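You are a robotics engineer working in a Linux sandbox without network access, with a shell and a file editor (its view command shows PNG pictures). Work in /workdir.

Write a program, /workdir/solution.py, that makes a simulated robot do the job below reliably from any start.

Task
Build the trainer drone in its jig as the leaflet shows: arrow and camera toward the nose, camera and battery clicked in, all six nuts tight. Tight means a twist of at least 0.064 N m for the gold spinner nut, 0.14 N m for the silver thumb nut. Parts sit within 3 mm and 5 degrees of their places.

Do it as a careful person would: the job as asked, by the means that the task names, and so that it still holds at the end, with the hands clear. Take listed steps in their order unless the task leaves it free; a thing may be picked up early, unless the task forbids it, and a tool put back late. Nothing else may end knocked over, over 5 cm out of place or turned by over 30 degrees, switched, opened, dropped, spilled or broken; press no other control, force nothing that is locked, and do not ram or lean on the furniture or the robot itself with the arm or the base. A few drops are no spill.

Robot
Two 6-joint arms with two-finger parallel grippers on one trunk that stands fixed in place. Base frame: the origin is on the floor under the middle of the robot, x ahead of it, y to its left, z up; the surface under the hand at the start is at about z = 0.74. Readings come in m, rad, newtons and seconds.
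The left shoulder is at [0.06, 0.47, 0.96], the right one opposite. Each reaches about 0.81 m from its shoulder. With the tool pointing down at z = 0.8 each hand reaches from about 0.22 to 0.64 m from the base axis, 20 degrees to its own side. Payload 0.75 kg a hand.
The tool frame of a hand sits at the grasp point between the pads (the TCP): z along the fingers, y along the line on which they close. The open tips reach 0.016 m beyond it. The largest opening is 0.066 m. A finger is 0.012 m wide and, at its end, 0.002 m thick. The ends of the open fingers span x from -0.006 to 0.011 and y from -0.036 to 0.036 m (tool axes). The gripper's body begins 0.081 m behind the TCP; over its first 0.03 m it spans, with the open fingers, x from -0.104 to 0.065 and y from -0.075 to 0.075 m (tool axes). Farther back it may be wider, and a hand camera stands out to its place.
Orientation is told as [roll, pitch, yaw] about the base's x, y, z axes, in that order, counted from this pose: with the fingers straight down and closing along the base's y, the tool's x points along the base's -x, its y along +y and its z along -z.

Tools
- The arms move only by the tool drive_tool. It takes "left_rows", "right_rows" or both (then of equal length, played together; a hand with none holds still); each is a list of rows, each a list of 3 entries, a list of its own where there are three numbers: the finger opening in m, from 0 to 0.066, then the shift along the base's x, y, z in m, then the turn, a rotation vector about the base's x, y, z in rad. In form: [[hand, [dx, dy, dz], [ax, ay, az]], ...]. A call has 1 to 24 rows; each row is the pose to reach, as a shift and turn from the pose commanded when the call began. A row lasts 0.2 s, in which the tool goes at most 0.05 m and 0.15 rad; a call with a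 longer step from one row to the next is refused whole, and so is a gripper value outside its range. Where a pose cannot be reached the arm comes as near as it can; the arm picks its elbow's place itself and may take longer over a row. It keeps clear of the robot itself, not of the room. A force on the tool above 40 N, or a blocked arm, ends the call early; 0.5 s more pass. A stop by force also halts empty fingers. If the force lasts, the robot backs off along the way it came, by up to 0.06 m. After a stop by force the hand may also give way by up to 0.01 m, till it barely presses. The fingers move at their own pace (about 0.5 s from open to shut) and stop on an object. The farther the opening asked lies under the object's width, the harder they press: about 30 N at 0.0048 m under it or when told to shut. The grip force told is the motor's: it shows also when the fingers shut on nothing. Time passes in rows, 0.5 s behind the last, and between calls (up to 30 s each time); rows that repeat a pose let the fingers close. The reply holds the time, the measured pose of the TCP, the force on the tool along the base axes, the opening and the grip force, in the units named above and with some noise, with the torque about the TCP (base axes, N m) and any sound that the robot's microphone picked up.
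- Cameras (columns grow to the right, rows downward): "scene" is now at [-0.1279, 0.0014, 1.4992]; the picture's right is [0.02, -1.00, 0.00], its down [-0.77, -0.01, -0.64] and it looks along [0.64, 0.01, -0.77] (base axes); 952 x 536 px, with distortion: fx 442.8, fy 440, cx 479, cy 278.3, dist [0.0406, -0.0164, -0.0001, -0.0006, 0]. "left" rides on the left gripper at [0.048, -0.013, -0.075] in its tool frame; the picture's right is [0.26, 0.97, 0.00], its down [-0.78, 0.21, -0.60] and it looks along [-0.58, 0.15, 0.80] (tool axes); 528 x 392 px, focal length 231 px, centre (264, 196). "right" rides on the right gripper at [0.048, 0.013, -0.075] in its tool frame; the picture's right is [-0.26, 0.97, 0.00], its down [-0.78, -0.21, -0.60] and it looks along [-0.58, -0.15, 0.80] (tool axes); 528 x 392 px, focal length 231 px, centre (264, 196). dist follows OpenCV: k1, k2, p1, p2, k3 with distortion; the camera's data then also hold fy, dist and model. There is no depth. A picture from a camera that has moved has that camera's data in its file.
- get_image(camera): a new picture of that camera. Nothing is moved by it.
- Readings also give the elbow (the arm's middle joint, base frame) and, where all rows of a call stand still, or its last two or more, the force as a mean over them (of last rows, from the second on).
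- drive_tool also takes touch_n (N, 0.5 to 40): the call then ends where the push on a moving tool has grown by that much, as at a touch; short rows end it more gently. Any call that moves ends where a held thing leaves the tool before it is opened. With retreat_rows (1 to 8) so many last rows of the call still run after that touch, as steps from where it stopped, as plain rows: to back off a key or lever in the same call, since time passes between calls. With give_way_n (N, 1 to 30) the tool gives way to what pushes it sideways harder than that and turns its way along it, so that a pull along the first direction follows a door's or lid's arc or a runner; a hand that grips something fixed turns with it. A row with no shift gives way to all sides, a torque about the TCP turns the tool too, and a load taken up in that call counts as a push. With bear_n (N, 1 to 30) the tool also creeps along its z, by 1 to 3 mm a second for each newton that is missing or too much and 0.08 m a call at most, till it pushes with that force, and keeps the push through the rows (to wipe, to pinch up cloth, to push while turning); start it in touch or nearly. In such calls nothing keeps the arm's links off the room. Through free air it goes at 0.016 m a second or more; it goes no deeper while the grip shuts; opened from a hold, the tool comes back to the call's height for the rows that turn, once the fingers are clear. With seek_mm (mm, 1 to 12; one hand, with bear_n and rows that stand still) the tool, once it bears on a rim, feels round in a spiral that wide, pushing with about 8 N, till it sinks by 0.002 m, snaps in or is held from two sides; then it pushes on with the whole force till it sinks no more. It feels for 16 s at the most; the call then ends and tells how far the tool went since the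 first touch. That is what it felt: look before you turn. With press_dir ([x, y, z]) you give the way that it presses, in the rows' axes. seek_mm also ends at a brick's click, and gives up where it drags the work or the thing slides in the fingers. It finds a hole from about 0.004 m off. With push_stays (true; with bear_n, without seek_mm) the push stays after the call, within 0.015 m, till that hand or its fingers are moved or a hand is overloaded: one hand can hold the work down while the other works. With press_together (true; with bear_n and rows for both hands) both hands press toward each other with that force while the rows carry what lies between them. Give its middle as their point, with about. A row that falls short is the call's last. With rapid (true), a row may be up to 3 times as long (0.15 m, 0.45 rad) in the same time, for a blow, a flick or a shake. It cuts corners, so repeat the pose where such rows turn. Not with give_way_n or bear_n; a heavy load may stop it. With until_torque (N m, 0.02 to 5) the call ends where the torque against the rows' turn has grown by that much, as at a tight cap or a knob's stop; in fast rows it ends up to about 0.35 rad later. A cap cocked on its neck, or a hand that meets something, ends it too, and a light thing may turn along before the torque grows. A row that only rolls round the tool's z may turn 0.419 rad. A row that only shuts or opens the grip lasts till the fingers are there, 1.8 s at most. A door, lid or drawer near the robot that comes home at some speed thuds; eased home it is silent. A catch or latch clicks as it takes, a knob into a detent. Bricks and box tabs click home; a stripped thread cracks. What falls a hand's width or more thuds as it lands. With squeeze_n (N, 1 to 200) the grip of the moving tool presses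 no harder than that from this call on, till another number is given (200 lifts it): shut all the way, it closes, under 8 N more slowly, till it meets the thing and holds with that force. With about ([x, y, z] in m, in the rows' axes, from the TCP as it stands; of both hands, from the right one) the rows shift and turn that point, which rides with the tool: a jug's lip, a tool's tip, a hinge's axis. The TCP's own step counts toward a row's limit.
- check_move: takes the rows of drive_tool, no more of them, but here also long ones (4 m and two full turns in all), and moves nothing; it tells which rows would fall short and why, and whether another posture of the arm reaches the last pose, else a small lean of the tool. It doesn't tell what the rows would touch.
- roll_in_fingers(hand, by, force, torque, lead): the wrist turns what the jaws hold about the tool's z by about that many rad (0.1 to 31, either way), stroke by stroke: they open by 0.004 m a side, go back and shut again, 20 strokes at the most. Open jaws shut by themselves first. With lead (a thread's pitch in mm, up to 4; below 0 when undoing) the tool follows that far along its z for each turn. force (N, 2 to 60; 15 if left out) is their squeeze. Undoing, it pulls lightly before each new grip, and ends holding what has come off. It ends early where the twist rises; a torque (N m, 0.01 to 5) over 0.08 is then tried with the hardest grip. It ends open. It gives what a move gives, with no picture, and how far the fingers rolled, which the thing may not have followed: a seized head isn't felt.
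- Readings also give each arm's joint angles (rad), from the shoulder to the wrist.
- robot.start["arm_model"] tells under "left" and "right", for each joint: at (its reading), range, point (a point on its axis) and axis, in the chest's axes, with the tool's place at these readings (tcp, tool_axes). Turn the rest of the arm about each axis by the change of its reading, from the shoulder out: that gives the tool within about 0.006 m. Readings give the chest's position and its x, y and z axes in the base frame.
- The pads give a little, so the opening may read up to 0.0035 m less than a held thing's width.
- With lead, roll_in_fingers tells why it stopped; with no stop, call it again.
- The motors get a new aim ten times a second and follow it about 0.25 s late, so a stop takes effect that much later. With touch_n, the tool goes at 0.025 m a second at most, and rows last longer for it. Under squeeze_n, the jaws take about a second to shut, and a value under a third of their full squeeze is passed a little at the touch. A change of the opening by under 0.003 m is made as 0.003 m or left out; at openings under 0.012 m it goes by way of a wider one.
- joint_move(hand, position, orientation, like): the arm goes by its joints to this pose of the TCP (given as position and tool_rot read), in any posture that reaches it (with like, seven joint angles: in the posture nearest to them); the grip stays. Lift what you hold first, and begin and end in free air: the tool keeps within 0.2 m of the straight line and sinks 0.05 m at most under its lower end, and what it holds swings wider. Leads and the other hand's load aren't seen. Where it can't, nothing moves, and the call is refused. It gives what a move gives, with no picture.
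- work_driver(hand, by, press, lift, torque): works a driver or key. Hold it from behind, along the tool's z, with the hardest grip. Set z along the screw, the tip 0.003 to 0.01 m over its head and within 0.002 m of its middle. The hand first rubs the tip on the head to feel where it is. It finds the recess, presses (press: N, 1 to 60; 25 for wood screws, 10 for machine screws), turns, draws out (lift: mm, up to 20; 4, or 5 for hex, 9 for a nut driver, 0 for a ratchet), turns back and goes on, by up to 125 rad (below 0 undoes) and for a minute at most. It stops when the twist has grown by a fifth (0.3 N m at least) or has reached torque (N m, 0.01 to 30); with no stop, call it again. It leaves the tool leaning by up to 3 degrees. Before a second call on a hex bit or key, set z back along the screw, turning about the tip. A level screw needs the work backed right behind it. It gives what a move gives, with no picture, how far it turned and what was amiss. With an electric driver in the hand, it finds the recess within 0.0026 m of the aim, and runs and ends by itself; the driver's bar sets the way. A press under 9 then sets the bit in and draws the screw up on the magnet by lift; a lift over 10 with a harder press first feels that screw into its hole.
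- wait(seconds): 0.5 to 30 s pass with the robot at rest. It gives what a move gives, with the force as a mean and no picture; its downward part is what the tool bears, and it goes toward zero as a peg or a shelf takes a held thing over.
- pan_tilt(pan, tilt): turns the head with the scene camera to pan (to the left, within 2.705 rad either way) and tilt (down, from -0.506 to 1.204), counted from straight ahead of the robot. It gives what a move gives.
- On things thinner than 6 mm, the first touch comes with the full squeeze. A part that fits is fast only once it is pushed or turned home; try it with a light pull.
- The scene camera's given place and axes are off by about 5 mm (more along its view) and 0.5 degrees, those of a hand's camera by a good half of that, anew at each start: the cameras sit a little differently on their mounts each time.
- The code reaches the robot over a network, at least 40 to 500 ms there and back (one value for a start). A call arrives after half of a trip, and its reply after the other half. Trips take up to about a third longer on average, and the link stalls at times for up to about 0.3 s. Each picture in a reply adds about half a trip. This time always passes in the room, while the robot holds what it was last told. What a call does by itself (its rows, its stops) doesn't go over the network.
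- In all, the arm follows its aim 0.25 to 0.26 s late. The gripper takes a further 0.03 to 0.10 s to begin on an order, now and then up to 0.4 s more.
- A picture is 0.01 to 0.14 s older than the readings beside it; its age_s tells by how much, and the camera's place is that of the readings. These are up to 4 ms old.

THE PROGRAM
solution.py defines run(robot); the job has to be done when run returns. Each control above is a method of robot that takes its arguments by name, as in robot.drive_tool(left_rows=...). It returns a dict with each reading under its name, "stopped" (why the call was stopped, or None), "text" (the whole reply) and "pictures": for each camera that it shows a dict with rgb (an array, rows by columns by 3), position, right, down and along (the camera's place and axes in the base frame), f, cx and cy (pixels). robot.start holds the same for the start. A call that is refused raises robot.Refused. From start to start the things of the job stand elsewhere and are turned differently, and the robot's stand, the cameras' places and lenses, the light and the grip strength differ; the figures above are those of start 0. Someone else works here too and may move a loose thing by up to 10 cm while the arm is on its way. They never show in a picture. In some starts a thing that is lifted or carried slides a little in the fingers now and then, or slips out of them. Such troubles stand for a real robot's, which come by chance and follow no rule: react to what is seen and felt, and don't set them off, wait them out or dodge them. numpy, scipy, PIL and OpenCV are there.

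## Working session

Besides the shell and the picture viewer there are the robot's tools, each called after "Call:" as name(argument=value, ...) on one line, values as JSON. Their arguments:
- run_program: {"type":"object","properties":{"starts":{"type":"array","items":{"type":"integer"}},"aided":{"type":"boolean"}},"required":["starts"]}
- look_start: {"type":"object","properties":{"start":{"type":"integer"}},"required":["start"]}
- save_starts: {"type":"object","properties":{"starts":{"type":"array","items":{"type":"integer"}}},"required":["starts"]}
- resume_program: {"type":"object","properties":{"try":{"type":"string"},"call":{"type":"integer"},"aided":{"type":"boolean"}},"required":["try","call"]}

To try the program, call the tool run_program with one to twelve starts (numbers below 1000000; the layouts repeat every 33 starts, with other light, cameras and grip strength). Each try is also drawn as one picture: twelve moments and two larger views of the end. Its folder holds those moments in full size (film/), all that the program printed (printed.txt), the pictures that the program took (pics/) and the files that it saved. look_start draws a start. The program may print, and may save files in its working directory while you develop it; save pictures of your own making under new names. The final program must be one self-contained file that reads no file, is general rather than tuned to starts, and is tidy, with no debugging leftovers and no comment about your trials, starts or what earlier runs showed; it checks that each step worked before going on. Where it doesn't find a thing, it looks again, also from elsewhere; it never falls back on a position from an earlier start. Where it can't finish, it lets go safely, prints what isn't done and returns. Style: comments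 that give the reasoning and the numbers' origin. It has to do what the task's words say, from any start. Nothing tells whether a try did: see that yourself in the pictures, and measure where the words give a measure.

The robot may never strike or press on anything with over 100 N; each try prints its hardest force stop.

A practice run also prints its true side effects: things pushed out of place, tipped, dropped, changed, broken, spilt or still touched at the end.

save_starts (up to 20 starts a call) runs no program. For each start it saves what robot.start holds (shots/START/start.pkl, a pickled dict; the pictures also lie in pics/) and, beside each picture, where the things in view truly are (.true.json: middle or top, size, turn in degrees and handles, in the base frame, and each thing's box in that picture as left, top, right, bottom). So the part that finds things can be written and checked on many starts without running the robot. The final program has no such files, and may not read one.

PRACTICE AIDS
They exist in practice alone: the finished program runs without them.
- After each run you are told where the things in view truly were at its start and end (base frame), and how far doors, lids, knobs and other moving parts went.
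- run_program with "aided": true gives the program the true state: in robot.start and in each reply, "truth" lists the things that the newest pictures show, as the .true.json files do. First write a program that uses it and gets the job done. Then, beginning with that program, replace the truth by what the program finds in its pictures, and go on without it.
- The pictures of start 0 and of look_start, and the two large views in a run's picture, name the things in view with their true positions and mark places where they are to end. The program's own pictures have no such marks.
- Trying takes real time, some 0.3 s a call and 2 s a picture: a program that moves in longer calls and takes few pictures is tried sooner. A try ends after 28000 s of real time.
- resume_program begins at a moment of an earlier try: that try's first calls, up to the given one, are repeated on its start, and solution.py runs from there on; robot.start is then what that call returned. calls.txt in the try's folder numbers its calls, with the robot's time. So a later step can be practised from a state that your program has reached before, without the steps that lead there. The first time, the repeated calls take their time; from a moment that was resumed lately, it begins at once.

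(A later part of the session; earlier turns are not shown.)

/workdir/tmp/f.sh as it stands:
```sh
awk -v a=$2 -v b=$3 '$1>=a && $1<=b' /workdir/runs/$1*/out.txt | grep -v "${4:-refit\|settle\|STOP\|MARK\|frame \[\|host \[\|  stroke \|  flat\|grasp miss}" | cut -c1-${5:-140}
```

View /workdir/tmp/m.png

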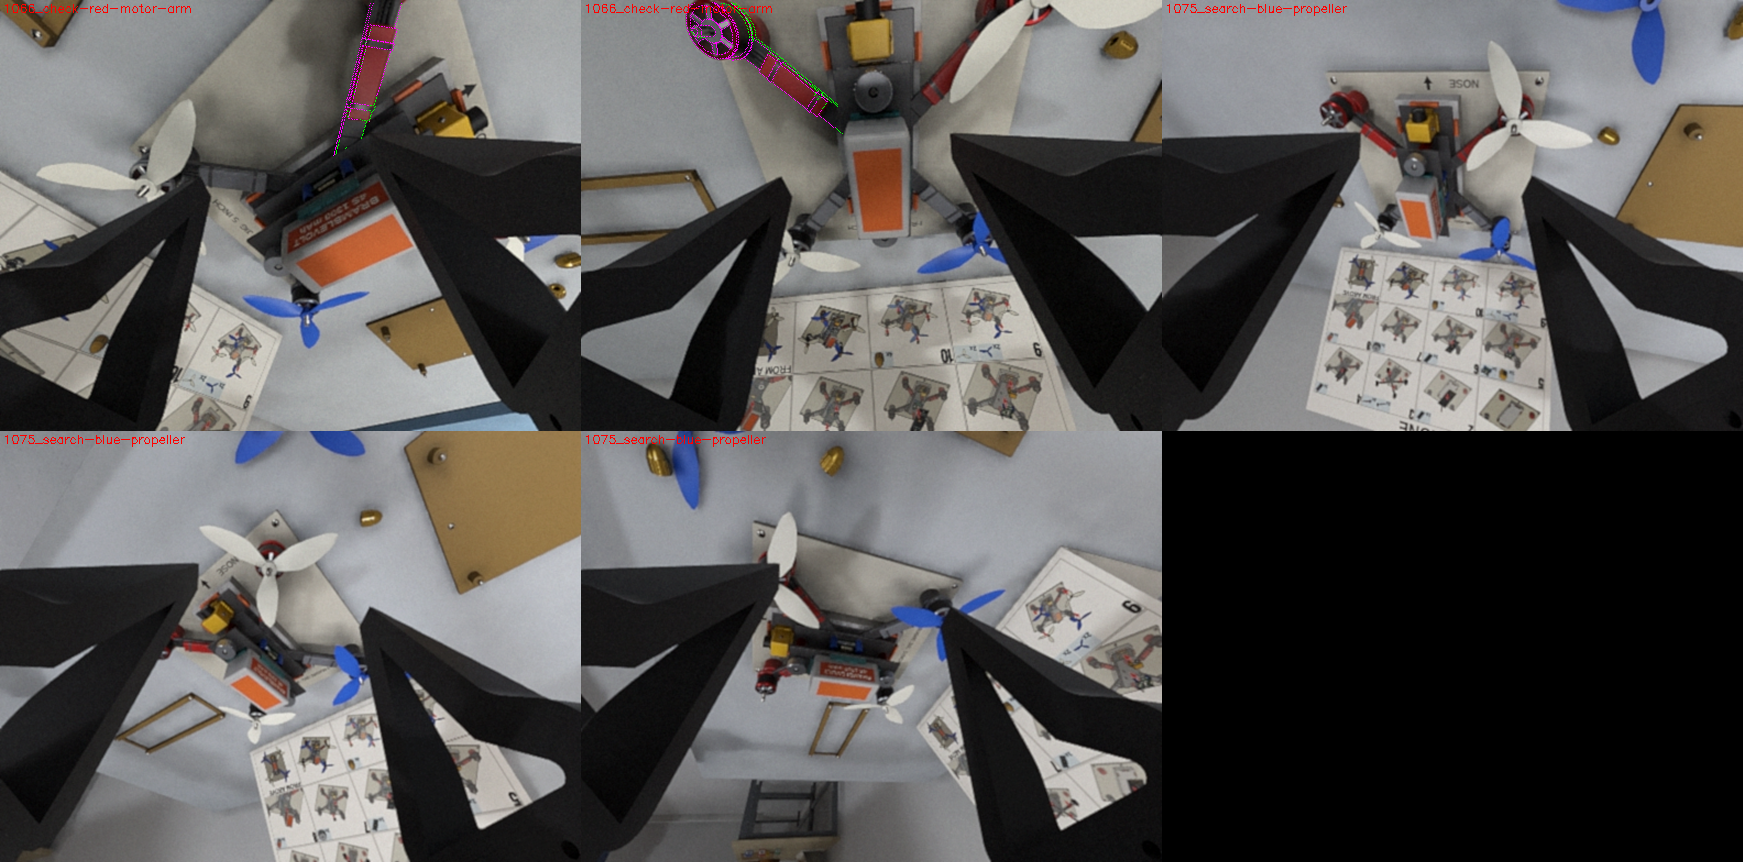

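```bash
cd /workdir; bash tmp/f.sh 049_start138 975 1490 'peck\|host\|frame \|refit\|in view\|flat\|settle\|MARK\|sighted\|hub\|STOP' 150 | head -64; for c in 995 1010 1247 1250 1290 1300 1484 1690; do echo -n "$c: "; grep "^$c " runs/049_start138*/truth.txt | tr ';' '\n' | grep 'blue prop' | tr '\n' ' '; echo; done; sed -n 135,235p dev/parts.py
```

```text
 978 inspect blue propeller [-0.1 -0.9 1.2 | -0.2 0.5 -0.1] 0.76 foot 20.78 tilt 0.18 at [0.622 0.235 0.764]
 978 move blue propeller left 2.42 True [640.2 79.7 791.7 | 0.0 -0.2 -30.5] hold [0. 0. 5.] lean 43.97
 985 grasp miss [1.4 -0.5 -0.3 | 0.0 0.4 -0.2]
 986 closed 10.90 of 12.60 [1.0 0.9 0.0 | -0.1 0.3 -0.4]
 988 in hand [-0.9 -0.5 -0.1 | 0.2 -0.1 -1.2] 0.16 10.90
 988    slid [1.9 -0.7 1.7 | 10.5 0.7 -10.5] 0.81
 988    slid [0.1 -0.2 3.1 | -0.9 -12.8 5.2] 0.43
 990 in hand [-0.1 0.0 0.2 | 0.0 -0.1 -0.2] 0.80 10.90
 992 in hand [-0.2 0.1 0.3 | 0.1 0.0 -0.2] 0.81 10.90
 994 in hand [0.3 -0.1 -0.6 | 0.2 0.2 -1.5] 0.42 10.50
 994    slid [-1.7 -0.3 -0.2 | -0.8 18.3 0.7] 0.51
 994    slid [1.0 0.1 -2.9 | 2.1 10.4 -2.2] 0.79
 994 seen 0 [ 2.  -0.6 15.9]
 995 TROUBLE the left hand was stopped: stopped in row 10 (left hand): the held thing left the tool; the commanded pose is now the measured one 
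1004 bear 12 [555.033  -5.622 855.544] [ 6.9  4.5 16.2]
1005 bear 1 [554.224  -6.128 855.75 ] [4.5 3.6 7.5]
1013 PLACED grey motor arm [0.1 -0.5 -0.1 | -0.0 0.0 0.0] 0.44 free [0.3 -0.8 -1.2 | -0.6 -0.3 0.0] 0.44
1019 askew [0.637 0.095 0.788] 0.32
1086 survey 30 missing ['blue propeller']
1151 survey 30 missing ['blue propeller']
1216 survey 30 missing ['blue propeller']
1216 search blue propeller 1 -> 1 [(array([0.623, 0.372, 0.763]), np.float64(0.83))]
1216 TROUBLE the blue propeller is nowhere to be seen 
1223 PLACED grey motor arm [-0.1 0.3 -0.1 | 0.0 0.0 -0.1] 0.44 free [0.1 -0.3 -1.3 | -0.5 -0.6 0.1] 0.44
1228 inspect blue propeller [0.5 -0.9 1.4 | -2.1 -0.8 -0.5] 0.73 foot 21.10 tilt 0.98 at [0.623 0.371 0.765]
1228 move blue propeller left 3.16 True [640.5 79.4 791.4 | 0.0 -0.1 -60.6] hold [0. 0. 5.] lean 39.91
1235 grasp miss [1.0 0.9 -0.3 | -0.4 0.6 -0.1]
1236 closed 10.90 of 12.60 [1.1 0.9 0.1 | -0.4 0.3 -0.2]
1238 in hand [-0.6 0.5 -0.2 | 0.0 -0.1 -1.3] 0.10 10.90
1238    slid [1.7 -0.7 1.6 | 10.3 0.8 -10.1] 0.80
1238    slid [1.4 -0.7 0.6 | -1.9 -4.9 0.4] 0.55
1242 in hand [0.1 -0.0 -0.2 | 0.1 -0.1 0.1] 0.79 10.90
1244 in hand [-0.0 -0.0 -0.0 | 0.0 -0.0 0.0] 0.79 10.90
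1246 in hand [0.8 0.0 -0.5 | 0.1 0.2 -0.9] 0.42 10.50
1246    slid [-0.3 -0.5 -1.7 | -0.3 14.9 1.7] 0.51
1246    slid [-0.0 0.4 -0.8 | 1.0 11.4 -2.9] 0.79
1246 seen 0 [ 3.9 -1.9 13.1]
1247 TROUBLE the left hand was stopped: stopped in row 9 (left hand): the held thing left the tool; the commanded pose is now the measured one 
1256 bear 12 [552.422  -6.529 855.349] [ 7.9  7.6 16.4]
1257 bear 1 [551.82   -7.248 855.863] [0.7 1.6 6.1]
1265 PLACED grey motor arm [-0.1 0.4 0.1 | 0.0 -0.1 -0.3] 0.58 free [0.1 -0.1 -0.8 | -0.2 -0.8 0.1] 0.58
1275 inspect blue propeller [-0.0 0.0 -0.0 | -0.6 -1.3 0.0] 0.65 foot 7.27 tilt 21.41 at [0.575 0.091 0.759]
1275 search blue propeller 2 -> 1 [(array([0.575, 0.091, 0.759]), np.float64(0.65))]
1279 inspect blue propeller [0.0 -0.1 0.7 | 0.1 0.1 0.1] 0.66 foot 8.17 tilt 21.37 at [0.575 0.092 0.76 ]
1279 move blue propeller left 2.98 False [420.0 120.0 740.0 | 0.0 0.0 15.0] hold [0. 0. 5.] lean 16.28
1287 grasp miss [-0.6 0.6 2.3 | 0.0 0.2 0.0]
1288 closed 8.80 of 12.60 [-0.4 1.4 4.5 | 0.1 0.0 0.1]
1288 TROUBLE the fingers missed the blue propeller 
1295 PLACED grey motor arm [0.1 0.4 0.1 | 0.0 -0.1 -0.2] 0.61 free [0.1 0.2 -0.4 | -0.0 -0.5 -0.0] 0.61
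1299 inspect blue propeller [-1.2 2.3 7.6 | -7.6 14.5 -2.4] 0.36 foot 2.18 tilt 36.40 at [0.571 0.094 0.766]
1299 TROUBLE the blue propeller is not where it should be 
1305 PLACED grey motor arm [0.1 -0.3 -0.0 | 0.0 0.0 0.2] 0.59 free [0.1 -0.1 0.2 | -0.3 0.2 0.0] 0.59
1315 inspect blue propeller [-0.2 0.0 0.7 | 0.1 -0.2 0.0] 0.65 foot 8.47 tilt 20.80 at [0.57  0.087 0.76 ]
1315 search blue propeller 2 -> 1 [(array([0.57 , 0.087, 0.76 ]), np.float64(0.65))]
1319 inspect blue propeller [0.1 0.3 -0.1 | 0.0 -0.2 -0.0] 0.65 foot 8.21 tilt 20.66 at [0.57  0.087 0.759]
1319 move blue propeller left 2.96 False [420.0 120.0 740.0 | 0.0 0.0 15.0] hold [0. 0. 5.] lean 32.54
1325 grasp miss [0.4 0.5 1.4 | -0.0 -0.1 0.1]
1326 closed 10.90 of 12.60 [-0.4 1.0 1.6 | -0.1 -0.2 0.3]
1328 in hand [1.5 -0.1 0.3 | 0.2 0.6 -0.2] 0.76 10.90
1328    slid [1.5 -0.1 0.3 | 0.3 0.6 -0.1] 0.77
1328    slid [0.0 -0.0 -0.0 | -0.2 0.0 -0.0] 0.77
1330 in hand [0.1 0.1 -0.0 | -0.3 0.0 -0.2] 0.76 10.90
1331 set down [2.3 -1.2 -0.1 | -0.4 -0.4 0.3]
1337 inspect blue propeller [0.8 -2.5 -0.3 | -0.2 0.0 0.4] 0.83 foot -0.33 tilt 0.16 at [0.421 0.118 0.743]
995:  blue propeller [0.635, 0.379, 0.764] z[0.76, 0.767] y0.0 t0  blue propeller [0.631, 0.108, 0.808] z[0.737, 0.88] y91.0 t89 
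1010:  blue propeller [0.635, 0.379, 0.764] z[0.76, 0.767] y0.0 t0  blue propeller [0.63, 0.107, 0.808] z[0.737, 0.88] y92.0 t90 
1247:  blue propeller [0.587, 0.09, 0.764] z[0.742, 0.787] y-43.0 t22  blue propeller [0.568, 0.117, 0.751] z[0.742, 0.76] y154.0 t176 
1250:  blue propeller [0.587, 0.09, 0.764] z[0.742, 0.787] y-43.0 t22  blue propeller [0.568, 0.117, 0.751] z[0.742, 0.76] y154.0 t176 
1290:  blue propeller [0.581, 0.084, 0.765] z[0.744, 0.786] y-49.0 t21  blue propeller [0.565, 0.113, 0.751] z[0.742, 0.76] y152.0 t175 
1300:  blue propeller [0.581, 0.085, 0.764] z[0.743, 0.786] y-49.0 t21  blue propeller [0.565, 0.113, 0.751] z[0.747, 0.756] y152.0 t179 
1484:  blue propeller [0.656, 0.081, 0.796] z[0.792, 0.799] y-29.0 t0  blue propeller [0.564, 0.113, 0.751] z[0.747, 0.756] y153.0 t179 
1690:  blue propeller [0.656, 0.081, 0.796] z[0.792, 0.799] y-29.0 t0  blue propeller [0.564, 0.113, 0.751] z[0.747, 0.756] y153.0 t179 

def round_about(x, z, width, cost=0.0, ways=24):
    """Places to grip an upright cylinder, from all sides."""
    return [(np.array([x, 0, z]) * MM, rot_z(2 * math.pi * k / ways)[0], width * MM, cost) for k in range(ways)]


# A hold that costs this much or more is too uncertain for fitting a part, but will do to bring it nearer.
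ROUGH = 2.0


def askew(holds, degrees, width):
    """The same holds with the fingers turned about the part's z, where the reach allows no square grip."""
    return [(centre, rot_z(math.radians(degrees) * s) @ axis, width * MM, ROUGH + degrees / 45)
            for centre, axis, _, _ in holds for s in (-1, 1)]


BOARD_HOLDS = across(1, 0, 0, 8.5, 37.1) + across(0, 0, 0, 8.5, 37.1, 0.1)
BOARD_HOLDS += askew(BOARD_HOLDS, 15, 43) + askew(BOARD_HOLDS, 30, 50) + askew(BOARD_HOLDS[:2], 45, 50.5)
TRAY_HOLDS = [hold for x in (-13, 0, 13) for z in (4.0, 6.5) for hold in across(1, x, 0, z, 44, abs(x) / 100 + z / 40)]
TRAY_HOLDS += askew(across(1, -6, 0, 6.5, 44) + across(1, 6, 0, 6.5, 44), 25, 56)
ARM_HOLDS = (across(1, 62, 0, 6.5, 13.9) + across(1, 84, 0, 6.5, 13.9, 0.1) + round_about(MOTOR_X, 15, 27, 1.4))

# A spinner nut that lies at the end of the reach is pinched between its rim and its tip, whichever way it points.
SPINNER_HOLDS = round_about(0, 6.5, 13.8) + [(np.array([-2 * s, 0, 9.2]) * MM, k * rot_y(s * angle) @ UP, 20 * MM, ROUGH + angle / 2)
                                             for angle in (0.18, 0.55, 0.92) for s in (-1, 1) for k in (-1, 1)]


class Kind:
    """A sort of part.

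    key: the paint by which it is spotted. fold: how often it repeats round its z (0: it is round).
    rests: how it usually lies; falls: how else it may lie after a fall. slants: it may lie on other things.
    sure: the share of its outline that a true sighting shows at the least. holds: where it can be gripped.
    """

    def __init__(self, name, solids, key, fold=1, rests=UPRIGHT, falls=(), slants=False, sure=0.54, holds=()):
        self.name, self.shape, self.key, self.fold, self.slants = name, Shape(solids), key, fold, slants
        self.rests, self.falls, self.sure, self.holds = list(rests), list(falls), sure, holds
        if fold != 1:
            self.shape.middle[:2] = 0
            self.shape.radius = norm(np.vstack([self.shape.a, self.shape.b]) - self.shape.middle).max()

    def resting(self, R, xy=(0, 0)):
        """Its pose when it lies on the table, turned by R, with its middle over xy."""
        corners = np.vstack([self.shape.a, self.shape.b]) @ R.T
        return pose(R, (*(xy - (R @ self.shape.middle)[:2]), TABLE - corners[:, 2].min()))

    def levelled(self, T):
        """The nearest pose to T in which it lies flat in one of its ways, and by how much T is tilted from that."""
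        ups = [T[:3, :3] @ R[2] for R in self.rests + self.falls]
        if not self.fold:
            ups = [T[:3, 2], unit(UP - T[2, 2] * T[:3, 2])]
        up = max(ups, key=lambda up: up[2])
        tilt = math.acos(min(1.0, up[2]))
        return turned(T, rot(unit(np.cross(up, UP)) * tilt), apply(T, self.shape.middle)), tilt


JIG = Kind('jig', jig_solids(), RED)
RACK = Kind('rack', rack_solids(), WOOD, 2, sure=0.44)
PEG_BOARD = Kind('peg board', peg_board_solids(), WOOD, 4, sure=0.48)
LEAFLET = Kind('leaflet', leaflet_solids(), PAPER)
BOTTOM = Kind('bottom plate', bottom_solids(), YELLOW, falls=ON_SIDE, slants=True, sure=0.5,
              holds=round_about(-STUD_X, 36, 4.8) + round_about(STUD_X, 36, 4.8, 0.2))
RED_ARM = Kind('red motor arm', arm_solids(RED, CRIMSON), RED, falls=ON_SIDE, sure=0.45, holds=ARM_HOLDS)
GREY_ARM = Kind('grey motor arm', arm_solids(SLATE, SILVER), SLATE, falls=ON_SIDE, holds=ARM_HOLDS)
CLAMP_PLATE = Kind('clamp plate', clamp_solids(), RED, 2, falls=ON_SIDE, slants=True,
                   holds=round_about(-STUD_X, 18, 11.4) + round_about(STUD_X, 18, 11.4))
CAMERA = Kind('camera', camera_solids(), YELLOW, rests=ON_SIDE + UPRIGHT, falls=ON_END + UPTURNED,
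              holds=across(1, 0, 0, 17, 21.2) + across(0, -4.55, 0, 16.4, 26.5, 0.3) + across(2, 0, 0, 13.35, 26.7))
BOARD = Kind('autopilot board', board_solids(), BLUE, falls=ON_SIDE + ON_END + UPTURNED, holds=BOARD_HOLDS)
TRAY = Kind('battery plate', tray_solids(), TEAL, 2, falls=UPTURNED, slants=True, holds=TRAY_HOLDS)
THUMB_NUT = Kind('thumb nut', thumb_solids(), SILVER, 0, falls=ON_SIDE[:1], sure=0.62,
                 holds=round_about(0, 8, 19.6) + round_about(0, 11, 19.6, 0.6))
BATTERY = Kind('battery', battery_solids(), ORANGE, 2, falls=ON_SIDE[:1] + UPTURNED,
               holds=[hold for x in (-15, 0, 15) for hold in across(1, x, 0, 19, 34.5, abs(x) / 40)] + across(2, 0, 0, 16, 32))
BLUE_PROP = Kind('blue propeller', propeller_solids(BLUE, 1), BLUE, 3, slants=True, sure=0.65)
WHITE_PROP = Kind('white propeller', propeller_solids(WHITE, -1), WHITE, 3, slants=True, sure=0.68)
SPINNER = Kind('spinner nut', spinner_solids(), GOLD, 0, rests=ON_SIDE[:1] + UPRIGHT, sure=0.55,
               holds=SPINNER_HOLDS)
# In the order in which they are looked for: a large or vivid part explains away what might pass for a plainer one.
KIT = {BOTTOM: 1, CLAMP_PLATE: 1, TRAY: 1, BLUE_PROP: 2, WHITE_PROP: 2, BATTERY: 1, RED_ARM: 2, GREY_ARM: 2,
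       BOARD: 1, CAMERA: 1, SPINNER: 4, THUMB_NUT: 2}
PROPS, ARMS, CLICKING = (BLUE_PROP, WHITE_PROP), (RED_ARM, GREY_ARM), (CAMERA, BATTERY)
# A propeller spins freely on its shaft, so a hand has to keep off all of its disc.
DISC = Shape([rod(0, 0, 0, 6.7, 64, UNKNOWN)])
# How far above its seat a nut stands when it is slid on and its thread is about to take.
THREAD = {THUMB_NUT: 5.5 * MM, SPINNER: 5.0 * MM}
# How each kind goes in: the part that locates it (None: the nearest motor), how far above its seat (a nut: above its
# thread) it first meets pins or walls, under what height it is surely past their ends, the points on it that meet
# them, and the height at which those show (mm).
STUDS = [(-STUD_X, 0), (STUD_X, 0)]
for kinds, host, entry, inside, mates, top in (
        ([JIG], None, 0, 0, [(0, 0)], 0), ([BOTTOM], JIG, 6, 3, [(-88, 0), (64, 0)], PLATE), (ARMS, BOTTOM, 4.5, 2.3, [(17.1, 0), (31.1, 0)], BAR),
        ([CLAMP_PLATE], BOTTOM, 46, 42, STUDS, TUBE), ([CAMERA], BOTTOM, 5.5, 4.6, [(0, 0)], 26.7),
        ([BOARD], CLAMP_PLATE, 9.5, 5.5, [(15.25, 15.25), (-15.25, -15.25)], 16.3), ([TRAY], BOTTOM, 15, 11, STUDS, PLATE),
        ([THUMB_NUT], BOTTOM, 6.5, 2.8, [(0, 0)], 13), ([BATTERY], TRAY, 7.5, 5.7, [(0, 0)], 32),
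        (PROPS, None, 16, 11.5, [(0, 0)], HUB), ([SPINNER], None, 4.0, 1.3, [(0, 0)], 19.8)):
    for kind in kinds:
        kind.host, kind.entry, kind.inside = host, entry * MM, inside * MM
        kind.mates = np.array([(x, y, 0) for x, y in mates]) * MM
        kind.marks = kind.mates + top * MM * UP
```

```bash
cd /workdir; cat dev/plan.py
```

```text
from bench import *
#--
HOVER = 0.05
# The jig is screwed to the bench this far behind its front edge. Before that edge stands the robot's own deck.
BENCH_FRONT = 0.243
OWN_DECK = Shape([box(0, 195, -800, 800, 700, 840, BLACK)]), np.eye(4)


def skin(low, high, spacing):
    """Points all over the sides and the first end of a four-sided loft."""
    low, high = np.array(low, float), np.array(high, float)
    u, v, w = (np.linspace(0, 1, int(length / spacing) + 2) for length in (
        norm(high[1] - high[0]), norm(high[3] - high[0]), norm(high[0] - low[0])))
    u, v, w = (x.reshape(-1, 1) for x in np.meshgrid(u, v, w))
    c = low[:, None] * (1 - w) + high[:, None] * w
    points = (c[0] * (1 - u) + c[1] * u) * (1 - v) + (c[3] * (1 - u) + c[2] * u) * v
    return points[((u % 1 == 0) | (v % 1 == 0) | (w == 0)).ravel()] * MM


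def hand_points():
    """Points on the hand in the tool's frame, and with which finger each moves (1, -1, or 0 for none).

    The blocks are the rail, the unused camera, the wrist and the hand's camera, each grown by 3 mm.
    """
    rings = [[(x0, y0, z), (x1, y0, z), (x1, y1, z), (x0, y1, z)] for z, x0, x1, y0, y1 in FINGER_SECTIONS]
    finger = np.vstack([skin(a, b, spacing) for a, b, spacing in zip(rings, rings[1:], (4.5, 7, 9, 10))])
    blocks = np.vstack([skin(*([(x0, -y, z), (x1, -y, z), (x1, y, z), (x0, y, z)] for z in (z0, z1)), spacing)
                        for x0, x1, y, z0, z1, spacing in ((-40, 28, 78, -72, -108, 9), (-107, -52, 24, -78, -133, 9),
                                                           (-38, 38, 33, -108, -200, 20), (34, 62, 26, -61, -89, 9))])
    sides = np.r_[np.ones(len(finger)), -np.ones(len(finger)), np.zeros(len(blocks))]
    return np.vstack([finger, finger * (1, -1, 1), blocks]).astype(np.float32), sides.astype(np.float32)


HAND, FINGER_SIDE = hand_points()
CORNERS = np.unique((HAND @ np.array([(x, y, z) for x in (-2, -1, -0.3, 0.3, 1, 2) for y in (-0.3, 0.3) for z in (1,)]).T).argmax(0))


def hand_at(tools, openings, some=slice(None)):
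    """The hand's points for a stack of tool poses."""
    tools = np.asarray(tools, np.float32)
    spread = np.multiply.outer(np.broadcast_to(openings, len(tools)) / 2, FINGER_SIDE[some]).astype(np.float32)
    return HAND[some] @ tools[:, :3, :3].transpose(0, 2, 1) + tools[:, None, :3, 3] + spread[..., None] * tools[:, None, :3, 1]


class Room:
    """A map of how high things stand on the bench, in cells of 1 mm. Hands come and go from above."""

    CORNER, CELLS = np.array([0.1, -0.8]), np.array([950, 1600])

    def __init__(self, bodies):
        self.maps = {0: np.full(self.CELLS, TABLE, np.float32)}
        for shape, T in bodies + [OWN_DECK]:
            for (low, high, _, _), normals, offsets in zip(shape.solids, shape.normals, shape.offsets):
                corners = apply(T, np.vstack([low, high]))
                cells = np.rint((corners[:, :2] - self.CORNER) / MM).astype(np.int32)
                (i0, j0), (i1, j1) = np.clip([cells.min(0), cells.max(0) + 1], 0, self.CELLS)
                if i0 == i1 or j0 == j1:
                    continue
                inside = np.zeros((i1 - i0, j1 - j0), np.uint8)
                cv2.fillConvexPoly(inside, cv2.convexHull((cells - (i0, j0))[:, ::-1].astype(np.int32)), 1)
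                x, y = np.ogrid[i0:i1, j0:j1]
                x, y, top = x * MM + self.CORNER[0] - T[0, 3], y * MM + self.CORNER[1] - T[1, 3], corners[:, 2].max()
                for n, offset in zip(normals @ T[:3, :3].T, offsets):
                    if n[2] > 0.2:
                        top = np.minimum(top, T[2, 3] + (offset - n[0] * x - n[1] * y) / n[2])
                patch = self.maps[0][i0:i1, j0:j1]
                np.maximum(patch, top * inside, out=patch)

    def headroom(self, points, margin):
        """The least height of each set of points above all that lies within margin (mm) of them."""
        if margin not in self.maps:
            self.maps[margin] = cv2.dilate(self.maps[0], cv2.getStructuringElement(cv2.MORPH_ELLIPSE, (2 * margin + 1,) * 2))
        i, j = (np.clip((points[..., k] - np.float32(self.CORNER[k] - MM / 2)) * np.float32(1 / MM), 0, self.CELLS[k] - 1)
                .astype(np.int32) for k in (0, 1))
        return (points[..., 2] - self.maps[margin][i, j]).min(-1)


def tip_drop(lean):
    """How far the fingertips' lowest corners lie under the pads' point when the tool leans."""
    return (3 * math.cos(lean) + 5 * abs(math.sin(lean))) * MM


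def square_grips(kind):
    """The tool's poses in a part's frame, turned round each hold's closing axis as far as the part leaves room."""
    rows = []
    for centre, axis, width, cost in kind.holds:
        ahead = -UP if abs(axis[2]) < 0.5 else np.array([0, 1.0, 0])
        for angle in np.radians(np.arange(-180, 180, 6)):
            z = rot(axis * angle) @ ahead
            R = np.column_stack([np.cross(axis, z), axis, z])
            if any((lie @ z)[2] < -0.45 for lie in kind.rests + kind.falls if abs(lie[2] @ axis) < 0.5) or z[2] < -0.45:
                rows.append((pose(R, centre - R @ PAD), centre, width, cost))
    T, _, width, _ = (np.array(column) for column in zip(*rows))
    free = np.ones(len(T), bool)
    for first in range(0, len(T), 100):
        points = hand_at(T[first:first + 100], width[first:first + 100] + 6 * MM)
        for ball, normals, offsets in zip(kind.shape.balls, kind.shape.normals, kind.shape.offsets):
            grip, point = np.nonzero(((points - ball[:3].astype(np.float32)) ** 2).sum(-1) < (ball[3] + MM) ** 2)
            free[first + grip[(points[grip, point] @ normals.T - offsets).max(1) < 0.3 * MM]] = False
    return [row for row, ok in zip(rows, free) if ok]


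def hub_grips(kind):
    """A propeller's blades leave no room for a fingertip's whole width, and a sloping blade twists out of a grip.

    So the tool leans, and the low corners of its tips pinch the hub: one on the low side of a blade's root, the
    other in the gap opposite. They stand 3.5 mm over the hub's foot, where the first lies on the blade.
    """
    s, rows = 1 if kind is BLUE_PROP else -1, []
    for blade in (0, 120, 240):
        for aside, cost in ((13, 0.3), (21, 0.0), (28, 0.3)):
            toward = s * rot_z(math.radians(blade - s * aside))[:, 1]
            for lean in np.radians(np.arange(12, 47, 4)):
                z, edge = -toward * math.sin(lean) - UP * math.cos(lean), toward * math.cos(lean) - UP * math.sin(lean)
                for x in (edge, -edge):
                    R = np.column_stack([x, np.cross(z, x), z])
                    pad = (3.5 * UP - 5.3 * edge - 3 * z) * MM
                    rows.append((pose(R, pad - R @ PAD), 5 * MM * UP, 12.6 * MM, cost + 3 * max(0, 0.35 - lean, lean - 0.62)))
    return rows


def blade_grips(kind):
    """Where the hub is shut in, a blade is pinched edge to edge, far out where it slopes least, to move it clear."""
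    s, rows = 1 if kind is BLUE_PROP else -1, []
    for blade in np.radians((0, 120, 240)):
        for lean in np.radians(np.arange(0, 45, 4)):
            for facing in (0, math.pi):
                R = rot_z(blade) @ rot_x(0.1 * s) @ rot_y(-lean) @ DOWN @ rot_z(facing)
                pad = rot_z(blade) @ (46, s, 2.5) * MM + tip_drop(lean) * UP
                rows.append((pose(R, pad - R @ PAD), rot_z(blade) @ (46, s, 4.5) * MM, 16.5 * MM, ROUGH + 1))
    return rows


class Grips:
    """All ways to hold a kind: the tool's pose in the part's frame, the point between the pads, the width, a cost."""

    def __init__(self, kind):
        rows = hub_grips(kind) + blade_grips(kind) if kind in PROPS else square_grips(kind)
        self.T, self.centre, self.width, self.cost = (np.array(column) for column in zip(*rows))

    def like(self, grip):
        """Which grips are much the same as one of them."""
        return (norm(self.centre - self.centre[grip]) < 5 * MM) & (norm(self.T[:, :3, 1:3] - self.T[grip, :3, 1:3]).max(1) < 0.25)


GRIPS = {}


def grips_of(kind):
    if kind not in GRIPS:
        GRIPS[kind] = Grips(kind)
    return GRIPS[kind]


def strain(hand, tools):
    """A cost for how near each pose takes the arm to its limits; infinite beyond them."""
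    q = hand.joints_for(tools)
    slack = np.minimum(q - LOWEST, HIGHEST - q) / (0.2, 0.08, 0.35, 0.3, 0.3, 0.15)
    return np.where(reachable(q), (np.maximum(0, 1 - slack) ** 2).sum(-1), np.inf)


def ease(hand, kind, T, exact=False):
    """The cost of each grip on a part at pose T, the things round it aside.

    Where the place has to be exact, it also counts how flat the camera looks at it, and whether the camera shows
    the points that have to fit.
    """
    grips = grips_of(kind)
    tools = T @ grips.T
    cost = np.full(len(tools), np.inf)
    k = np.flatnonzero((tools[:, 2, 2] < -0.5) & (abs(tools[:, 2, 1]) < 0.6) & ((grips.cost < ROUGH) | (not exact)))
    k = k[hand_at(tools[k], grips.width[k], CORNERS)[..., 2].min(1, initial=9) > TABLE - 0.5 * MM]
    tools = tools[k]
    above = tools + np.outer(np.r_[UP, 0], [0, 0, 0, max(HOVER, exact * (kind.entry + 0.015))])
    flat = 1 - unit(tools[:, :3, :3] @ (hand.mount[:3, 3] - PAD))[:, 2]
    cost[k] = (grips.cost[k] / 2 + (2.0 if exact else 1.3) * np.maximum(strain(hand, tools), strain(hand, above))
               + 1.5 * (1 + tools[:, 2, 2]) + (1.5 if exact else 0.5) * flat)
    if exact:
        seen = ((kind.marks - grips.T[k, None, :3, 3]) @ grips.T[k, :3, :3] - hand.mount[:3, 3]) @ hand.mount[:3, :3]
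        u, v = (seen[..., axis] / np.maximum(seen[..., 2], MM) * 231 for axis in (0, 1))
        # The shut fingers fill the picture from 35 px above its middle down, but for the gap between them.
        hidden = (abs(u) > 250) | (v < -185) | ((v > -35 + 0.3 * abs(u)) & (abs(u) > 20))
        cost[k] += 1.2 * hidden.mean(1)
    return cost


def crowding(room, tools, width):
    """A cost for how near the hand, its fingers open by 4 mm a side or shut, comes to things; infinite if it touches."""
    cost = np.zeros(len(tools))
    for first in range(0, len(tools), 100):
        k = slice(first, first + 100)
        points = np.hstack([hand_at(tools[k], width[k] + 8 * MM), hand_at(tools[k], width[k], slice(0, 2 * (FINGER_SIDE > 0).sum(), 2))])
        cost[k] = sum(price * (room.headroom(points, margin) < -0.5 * MM) for margin, price in ((3, 1.0), (6, 0.4), (10, 0.15)))
        cost[k][room.headroom(points, 1) < -0.5 * MM] = np.inf
    return cost


def cheapest(kind, cost, places, batch=60, most=900):
    """The grip that costs least once the crowding at some places, each a room and the part's pose in it, is added."""
    grips, best, pick = grips_of(kind), np.inf, None
    order = np.argsort(cost)[:most]
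    order = order[np.isfinite(cost[order])]
    for first in range(0, len(order), batch):
        k = order[first:first + batch]
        total = cost[k]
        for room, T in places:
            k, total = k[total < best], total[total < best]
            total = total + crowding(room, T @ grips.T[k], grips.width[k])
        if len(k) and total.min() < best:
            best, pick = total.min(), k[total.argmin()]
    return best, pick


class Move:
    """One carry: a hand takes a part with a grip and sets it down at a pose."""

    def __init__(self, cost, hand, grip, goal, final):
        self.cost, self.hand, self.grip, self.goal, self.final = cost, hand, grip, goal, final


def direct(hands, part, seats, room, penalty):
    """The best way to take a part straight to one of its seats."""
    moves = []
    for hand in hands:
        take = ease(hand, part.kind, part.T) + penalty
        for seat in seats:
            cost, grip = cheapest(part.kind, take + ease(hand, part.kind, seat, True), [(room, part.T), (room, seat)])
            moves.append(Move(cost, hand, grip, seat, True))
    return min(moves, key=lambda move: move.cost)


def resting_places(kind, room, jig, turns):
    """Free spots of the bench, spread out and as near as may be to where both hands reach, each with a cost."""
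    spots = np.stack(np.meshgrid(np.arange(0.26, 0.62, 0.01), np.arange(-0.45, 0.451, 0.01)), -1).reshape(-1, 2)
    far = np.max([norm(spots - shoulder[:2]) for shoulder in SHOULDER.values()], 0)
    # What slips out of the fingers near the bench's edge may end on the floor.
    risk = 1.5 * np.maximum(0, 1 - (spots[:, 0] - jig[0, 3] + BENCH_FRONT) / 0.13) ** 2
    outline = np.vstack([kind.shape.a[::len(kind.shape.a) // 40 + 1], kind.shape.core])
    places = []
    for R in turns:
        lying = np.array([kind.resting(rot_z(yaw) @ R) for yaw in np.radians(np.arange(0, 360, 30 if kind.fold < 2 else 15))])
        free, roomy = np.zeros((2, len(spots), len(lying)), bool)
        for k, T in enumerate(lying):
            points = (apply(T, outline) * (1, 1, 0) + np.pad(spots, ((0, 0), (0, 1)), constant_values=TABLE)[:, None])
            feet = apply(T, kind.shape.a)
            front = spots[:, 0] + feet[feet[:, 2] < TABLE + 0.5 * MM, 0].min()
            free[:, k] = (room.headroom(points, 6) > -0.5 * MM) & (front > jig[0, 3] - BENCH_FRONT + 0.025)
            roomy[:, k] = room.headroom(points, 20) > -0.5 * MM
        worth = np.where(free.any(1), 0.3 * free.mean(1) + 0.2 * (free & roomy).mean(1) - 3 * far - risk, -np.inf)
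        # Ten spots, or more of them where each allows only a few turns of the part.
        enough = len(places) + 100
        for count in range(30):
            i = worth.argmax()
            if np.isinf(worth[i]) or count >= 10 and len(places) > enough:
                break
            places += [(shifted(T, (*spots[i], 0)), risk[i] + 0.3 * ~ok) for T, ok in zip(lying[free[i]], roomy[i][free[i]])]
            worth[norm(spots - spots[i]) < 0.055] = -np.inf
    return places


# A stop on the way costs time and adds a chance of dropping the part.
STOP = 1.5


def by_relay(hands, part, seats, room, later, jig, penalty):
    """The best first carry of a way that sets the part down, where the later room is free, and takes it up anew.

    The way may have up to three stops: to turn a part over, or to change hands. The crowding at a stop is slow to work
    out, so that is done only once the stop is on what then seems the best way.
    """
    kind, grips = part.kind, grips_of(part.kind)

    def costs(room, T, exact=False):
        """A table by hand and grip."""
        cost = np.array([ease(hand, kind, T, exact) for hand in hands], np.float32)
        k = np.flatnonzero(np.isfinite(cost).any(0))
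        cost[:, k] += crowding(room, T @ grips.T[k], grips.width[k]) if room else 0
        return cost

    take, give = costs(room, part.T) + penalty, np.min([costs(room, seat, True) for seat in seats], 0)
    fallen = all((part.T[2, :3] * R[2]).sum() < 0.7 for R in kind.rests) and kind.fold
    places = resting_places(kind, later, jig, kind.rests + kind.falls * bool(fallen))
    here, tight = np.array([costs(None, T) for T, _ in places]), np.array([cost for _, cost in places])
    worked_out = set()
    while places:
        # finishes[n] is what it costs to finish from each grip with n more stops at the most.
        finishes, onwards = [give], []
        for _ in range(3):
            onwards.append((here + finishes[-1]).min((1, 2)) + tight)
            finishes.append(np.minimum(give, (here + (onwards[-1] + STOP)[:, None, None]).min(0)))
        totals = (here + take).min((1, 2)) + onwards[2]
        way = [totals.argmin()]
        if np.isinf(totals[way[0]]):
            break
        for n in (2, 1):
            hand, grip = np.unravel_index((here[way[-1]] + finishes[n]).argmin(), give.shape)
            if finishes[n][hand, grip] < give[hand, grip]:
                way.append((here[:, hand, grip] + onwards[n - 1]).argmin())
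        if worked_out.issuperset(way):
            hand, grip = np.unravel_index((here[way[0]] + take).argmin(), give.shape)
            return Move(totals[way[0]], hands[hand], grip, places[way[0]][0], False)
        for k in set(way) - worked_out:
            here[k] = costs(later, places[k][0])
        worked_out.update(way)
    return Move(np.inf, None, None, None, False)


def next_move(hands, part, seats, room, jig, penalty):
    straight = direct(hands, part, seats, room, penalty)
    if straight.cost < 3.0:
        return straight
    stop = by_relay(hands, part, seats, room, room, jig, penalty)
    return straight if straight.cost < stop.cost + STOP else stop


def seats_in(jig):
    """The leaflet's steps in their order, each a kind and where it goes. The jig's x runs to the tail."""
    def at(x, y, z, degrees=0):
        return jig @ pose(rot_z(math.radians(degrees)), np.array([x, y, z]) * MM)

    arms, clamp = DECK + PLATE, DECK + PLATE + BAR
    tray, prop = clamp + TUBE, arms + MOTOR
    motors = {d: MOTOR_X * rot_z(math.radians(d))[:2, 0] for d in (45, -45, 135, -135)}
    return ([(BOTTOM, at(0, 0, DECK))]
            + [(GREY_ARM if abs(d) < 90 else RED_ARM, at(0, 0, arms, d)) for d in motors]
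            + [(CLAMP_PLATE, at(0, 0, clamp)), (CAMERA, at(SOCKET_X, 0, arms)), (BOARD, at(0, 0, clamp + 2)), (TRAY, at(0, 0, tray))]
            + [(THUMB_NUT, at(x, 0, tray + PLATE)) for x in (STUD_X, -STUD_X)] + [(BATTERY, at(0, 0, tray + PLATE))]
            + [(BLUE_PROP if d in (45, -135) else WHITE_PROP, at(*xy, prop)) for d, xy in motors.items()]
            + [(SPINNER, at(*xy, prop + HUB)) for xy in motors.values()])


def alike(kind, seat):
    """All poses in which a part does as well as in a seat. A propeller or a nut may be turned anyhow."""
    count = kind.fold if kind.fold in (1, 2) else 24
    return [seat @ pose(rot_z(2 * math.pi * k / count)) for k in range(count)]
```

```bash
cd /workdir; grep -n "def propeller_solids" -A16 dev/parts.py; grep -n "^UPRIGHT\|^ON_SIDE\|^UPTURNED\|^ON_END" dev/parts.py; cat > tmp/t101.py <<'E'
import glob,re,sys
for b in sys.argv[1:]:
  for d in sorted(glob.glob(f'/workdir/runs/{b}_*')):
    L=open(d+'/out.txt').read().split('\n');cur=None;out=[]
    for i,l in enumerate(L):
        m=re.match(r'\s*(\d+) move (.*?) (left|right) (\S+) (\S+) \[(\S+) (\S+)',l)
        if m:
            cur=None
            if 'prop' in m.group(2): cur=[f"{m.group(1)}{m.group(3)[0]}{'' if m.group(5)=='True' else 'R'} l{float(l.split('lean')[-1]):.0f} x{m.group(6)[:3]}:"];out.append(cur)
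        if cur is None: continue
        if ' peck ' in l: cur.append('p%.0f'%float(l.split('[')[-1].split(']')[0].split()[2]))
        if 'TROUBLE' in l: cur.append('!!'+('DROP' if 'left the tool' in l or 'slipped' in l else l.split('TROUBLE')[1][5:30]));cur=None
        elif 'engaged' in l: cur=None
    print(d[-3:],' | '.join(' '.join(c) for c in out))
E
python tmp/t101.py 041 042 049 | cut -c1-330
```

```text
98:def propeller_solids(paint, hand):
99-    # Sections of a blade: its radius, then y and z of the low edge and of the high edge.
100-    sections = [(6, -4.2, 1.9, 4.5, 6.1), (14, -5.9, 1.3, 7.9, 6.6), (24, -8.1, 1.4, 11.3, 6.7),
101-                (34, -8.0, 2.1, 11.4, 6.7), (46, -7.1, 3.1, 8.8, 6.0), (56, -5.8, 4.0, 4.9, 5.6), (63.5, -2.0, 4.8, -1.3, 4.8)]
102-    blade = []
103-    for (x0, a0, za0, b0, zb0), (x1, a1, za1, b1, zb1) in zip(sections, sections[1:]):
104-        ring = np.array([(x0, a0, za0), (x1, a1, za1), (x1, b1, zb1), (x0, b0, zb0)])[::hand] * (1, hand, 1)
105-        blade.append(loft(ring - (0, 0, 0.3), ring + (0, 0, 0.3), paint))
106-    return [rod(0, 0, 0, HUB, 6.3, paint), hole(0, 0, 0, HUB, 2.55, UNKNOWN)] + blade + spun(blade, 120) + spun(blade, 240)
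107-
108-
109-def rack_solids():
110-    half = [box(28, 40, -121, 121, 0, 10, WOOD), box(-28, 28, 112, 121, 0, 6, WOOD)]
111-    return half + spun(half, 180)
112-
113-
114-def peg_board_solids():
125:UPRIGHT = [np.eye(3)]
126:ON_SIDE = [rot_x(math.pi / 2), rot_x(-math.pi / 2)]
127:ON_END = [rot_y(math.pi / 2), rot_y(-math.pi / 2)]
128:UPTURNED = [rot_x(math.pi)]
109 891l l28 x587: p9 | 930lR l16 x320: | 949r l24 x584: !!DROP | 997r l14 x584: !!fingers missed the white  | 1026r l15 x585: !!fingers missed the white  | 1073r l15 x584: !!fingers missed the white  | 1110r l16 x584: !!fingers missed the white  | 1156r l18 x585: !!fingers missed the white  | 1203r l16 x585: !!fingers missed th
110 
111 961l l44 x591: !!fingers missed the blue p | 999l l44 x591: p17 p17 p17 p16 p16 p16 p9 | 1049lR l20 x370: | 1070r l20 x592: p10 p19 p19 p18 p8 | 1128l l20 x416: p17 p16 p11 p8 | 1172lR l20 x360: | 1194r l24 x417: p15 p8
112 978lR l16 x350: | 997l l36 x597: p6 | 1038lR l20 x330: | 1060r l20 x593: p7 | 1116l l12 x418: p11 p14 p7 | 1161l l40 x421: p17 p17 p11
113 
114 828l l20 x589: p9 | 866lR l20 x340: | 889r l36 x595: p8 | 947l l20 x416: p9 | 984l l20 x417: p9
115 
116 983l l20 x583: p9 | 1022lR l16 x330: | 1045r l36 x584: p8 | 1084l l20 x410: p16 p13 p12 p11 p7 | 1126l l20 x408: p16 p9
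117 973l l20 x586: p14 p7 | 1013lR l29 x340: | 1036r l36 x590: p17 p17 p17 p16 p17 p8 | 1080l l32 x413: p7 | 1118l l20 x411: p16 p9
118 953l l40 x597: p10 | 995lR l20 x380: | 1017r l20 x593: !!DROP | 1062lR l30 x380: | 1085r l24 x592: p7 | 1138l l20 x419: p10 | 1177lR l20 x350: | 1200r l28 x422: p8
119 826l l40 x597: p14 p7 | 868r l44 x597: p7 | 933l l16 x420: p12 p11 p16 p8 | 978lR l20 x370: | 999r l28 x422: p5
120 938l l20 x550: p8 | 977lR l12 x280: | 999r l20 x549: p9 | 1050l l20 x370: p6 | 1088l l24 x371: p7
121 1035l l20 x591: p9 | 1076lR l20 x340: | 1099r l36 x595: p9 | 1138l l20 x421: p7 | 1176l l20 x414: p10
122 
123 1191l l28 x586: p14 p13 p14 p14 p13 p10 | 1244lR l16 x360: | 1266r l28 x588: p8 | 1308l l20 x410: p16 p9 | 1350l l32 x413: p15 p15 p15 p15 p14 p14 p9
124 1031l l24 x588: p7 | 1072lR l16 x330: | 1092r l32 x595: p7 | 1130l l28 x417: p7 | 1168l l28 x416: p9
125 996l l20 x538: p8 | 1035lR l20 x270: | 1054r l20 x542: p7 | 1109l l21 x363: !!fingers missed the white  | 1143l l20 x363: p9 | 1182l l24 x365: p16 p10
126 1182l l40 x588: !!blue propeller cannot be  | 1212l l40 x588: p12 p10 | 1257lR l20 x360: | 1278r l20 x586: p8 | 1313l l12 x411: p16 p11 | 1354lR l20 x350: | 1376r l24 x415: p8
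127 1232l l36 x635: p16 p16 p16 p16 p17 p17 p17 p17 p17 p17 p17 p16 p16 p16 p16 p16 p15 p16 p16 p16 p16 p14 p16 p16 !!blue propeller does not g | 1320l l36 x635: p14 p14 p8 | 1368lR l20 x370: | 1390r l36 x639: p17 p6 | 1429l l20 x464: p7 | 1467l l32 x463: !!blue propeller cannot be  | 1498r l20 x463: p15 p11
128 1045l l36 x590: p11 | 1088lR l14 x340: !!DROP | 1120lR l20 x340: | 1143r l20 x591: p7 | 1185l l12 x412: p8 | 1227l l40 x415: !!DROP | 1262l l40 x415: p8
129 1153l l20 x597: p12 p11 | 1194lR l28 x340: | 1218r l36 x595: !!DROP | 1244r l36 x594: !!fingers missed the white  | 1275r l36 x595: p17 p17 p17 p17 p16 p16 p16 p12 p17 p17 p17 p17 p17 p17 p17 p16 p16 p10 | 1353l l12 x422: p16 p7 | 1396l l20 x418: p14 p14 p14 p12 p14 p13 p14 p14 p14 p14 p14 p14 p13 p13 p13 p8
130 
131 1059lR l21 x360: | 1085lR l22 x330: | 1110lR l14 x310: !!thumb nut is nowhere to b
132 1021lR l10 x360: !!fingers missed the blue p | 1040l l32 x591: p8 | 1082lR l20 x350: | 1103r l20 x586: p17 p9 p7 | 1150l l20 x413: p10 | 1189lR l12 x310: | 1212r l16 x411: p8
133 1319l l20 x540: p15 p14 p15 p15 p17 p16 p8 | 1361l l24 x541: p16 p16 p16 p11 p17 p17 p17 p15 p17 p12 p12 p12 | 1449l l20 x365: p7 | 1481l l20 x363: p17 p17 p17 p17 p16 p8
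134 876l l40 x592: p11 | 919lR l20 x360: | 940r l20 x587: p10 | 999l l32 x415: p9 | 1040lR l20 x350: | 1062r l20 x417: p7
135 585lR l28 x330: | 967l l28 x596: p14 p4 | 1006r l28 x597: p17 p9 | 1045l l14 x419: !!fingers missed the white  | 1064l l12 x419: !!fingers missed the white  | 1084l l12 x419: p12 p12 p12 p12 !!white propeller has turne | 1121l l20 x419: p7 | 1181l l24 x423: p6
136 1099lR l20 x310: | 1127lR l22 x390: | 1150lR l18 x320: | 1174lR l20 x500: !!thumb nut is nowhere to b
137 881l l20 x540: p17 p10 | 921lR l13 x280: | 944r l20 x543: p16 p8 | 980l l20 x365: p15 p8 | 1019l l20 x365: p15 p15 p15 p14 p16 p16 p16 p16 p16 p15 p9
138 978l l44 x640: p11 !!DROP | 1228l l40 x640: p11 !!DROP | 1279lR l16 x420: !!fingers missed the blue p | 1319lR l33 x420: | 1337l l36 x640: p9 | 1379lR l20 x370: | 1401r l36 x641: p7 | 1459l l20 x463: p18 p9
139 939lR l28 x400: | 960r l40 x594: p13 p9 | 996lR l20 x340: | 1018r l20 x588: p12 p12 p12 p11 p16 p6 | 1063l l24 x418: p16 p16 p12 p9 | 1103lR l20 x400: | 1123r l24 x416: p14 p10
140 1103l l28 x602: p7 | 1142lR l12 x340: | 1161r l28 x601: p6 | 1218l l20 x424: p8 | 1256l l28 x425: p12 p12 p11
141 984l l20 x536: p8 | 1020lR l20 x270: | 1042r l20 x539: p10 | 1097l l20 x360: p8 | 1135l l28 x364: p18 p11
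142 891l l24 x590: p8 | 929lR l16 x320: | 953r l28 x586: p8 | 989l l24 x410: p16 p16 p12 p11 | 1029l l24 x413: p19 p10
143 1118l l44 x639: p14 p14 p14 p14 p7 | 1163lR l13 x400: | 1185r l32 x641: p6 | 1226l l16 x462: p14 p13 p12 p10 p9 | 1273lR l40 x370: !!blue propeller cannot be  | 1319lR l20 x360: !!DROP | 1343lR l20 x360: | 1365r l20 x465: p16 p10
144 833l l40 x590: p14 p15 p14 p10 | 875lR l20 x370: | 897r l24 x590: p7 | 954l l16 x415: p10 !!DROP | 1025lR l20 x370: | 1047r l24 x416: !!DROP
```

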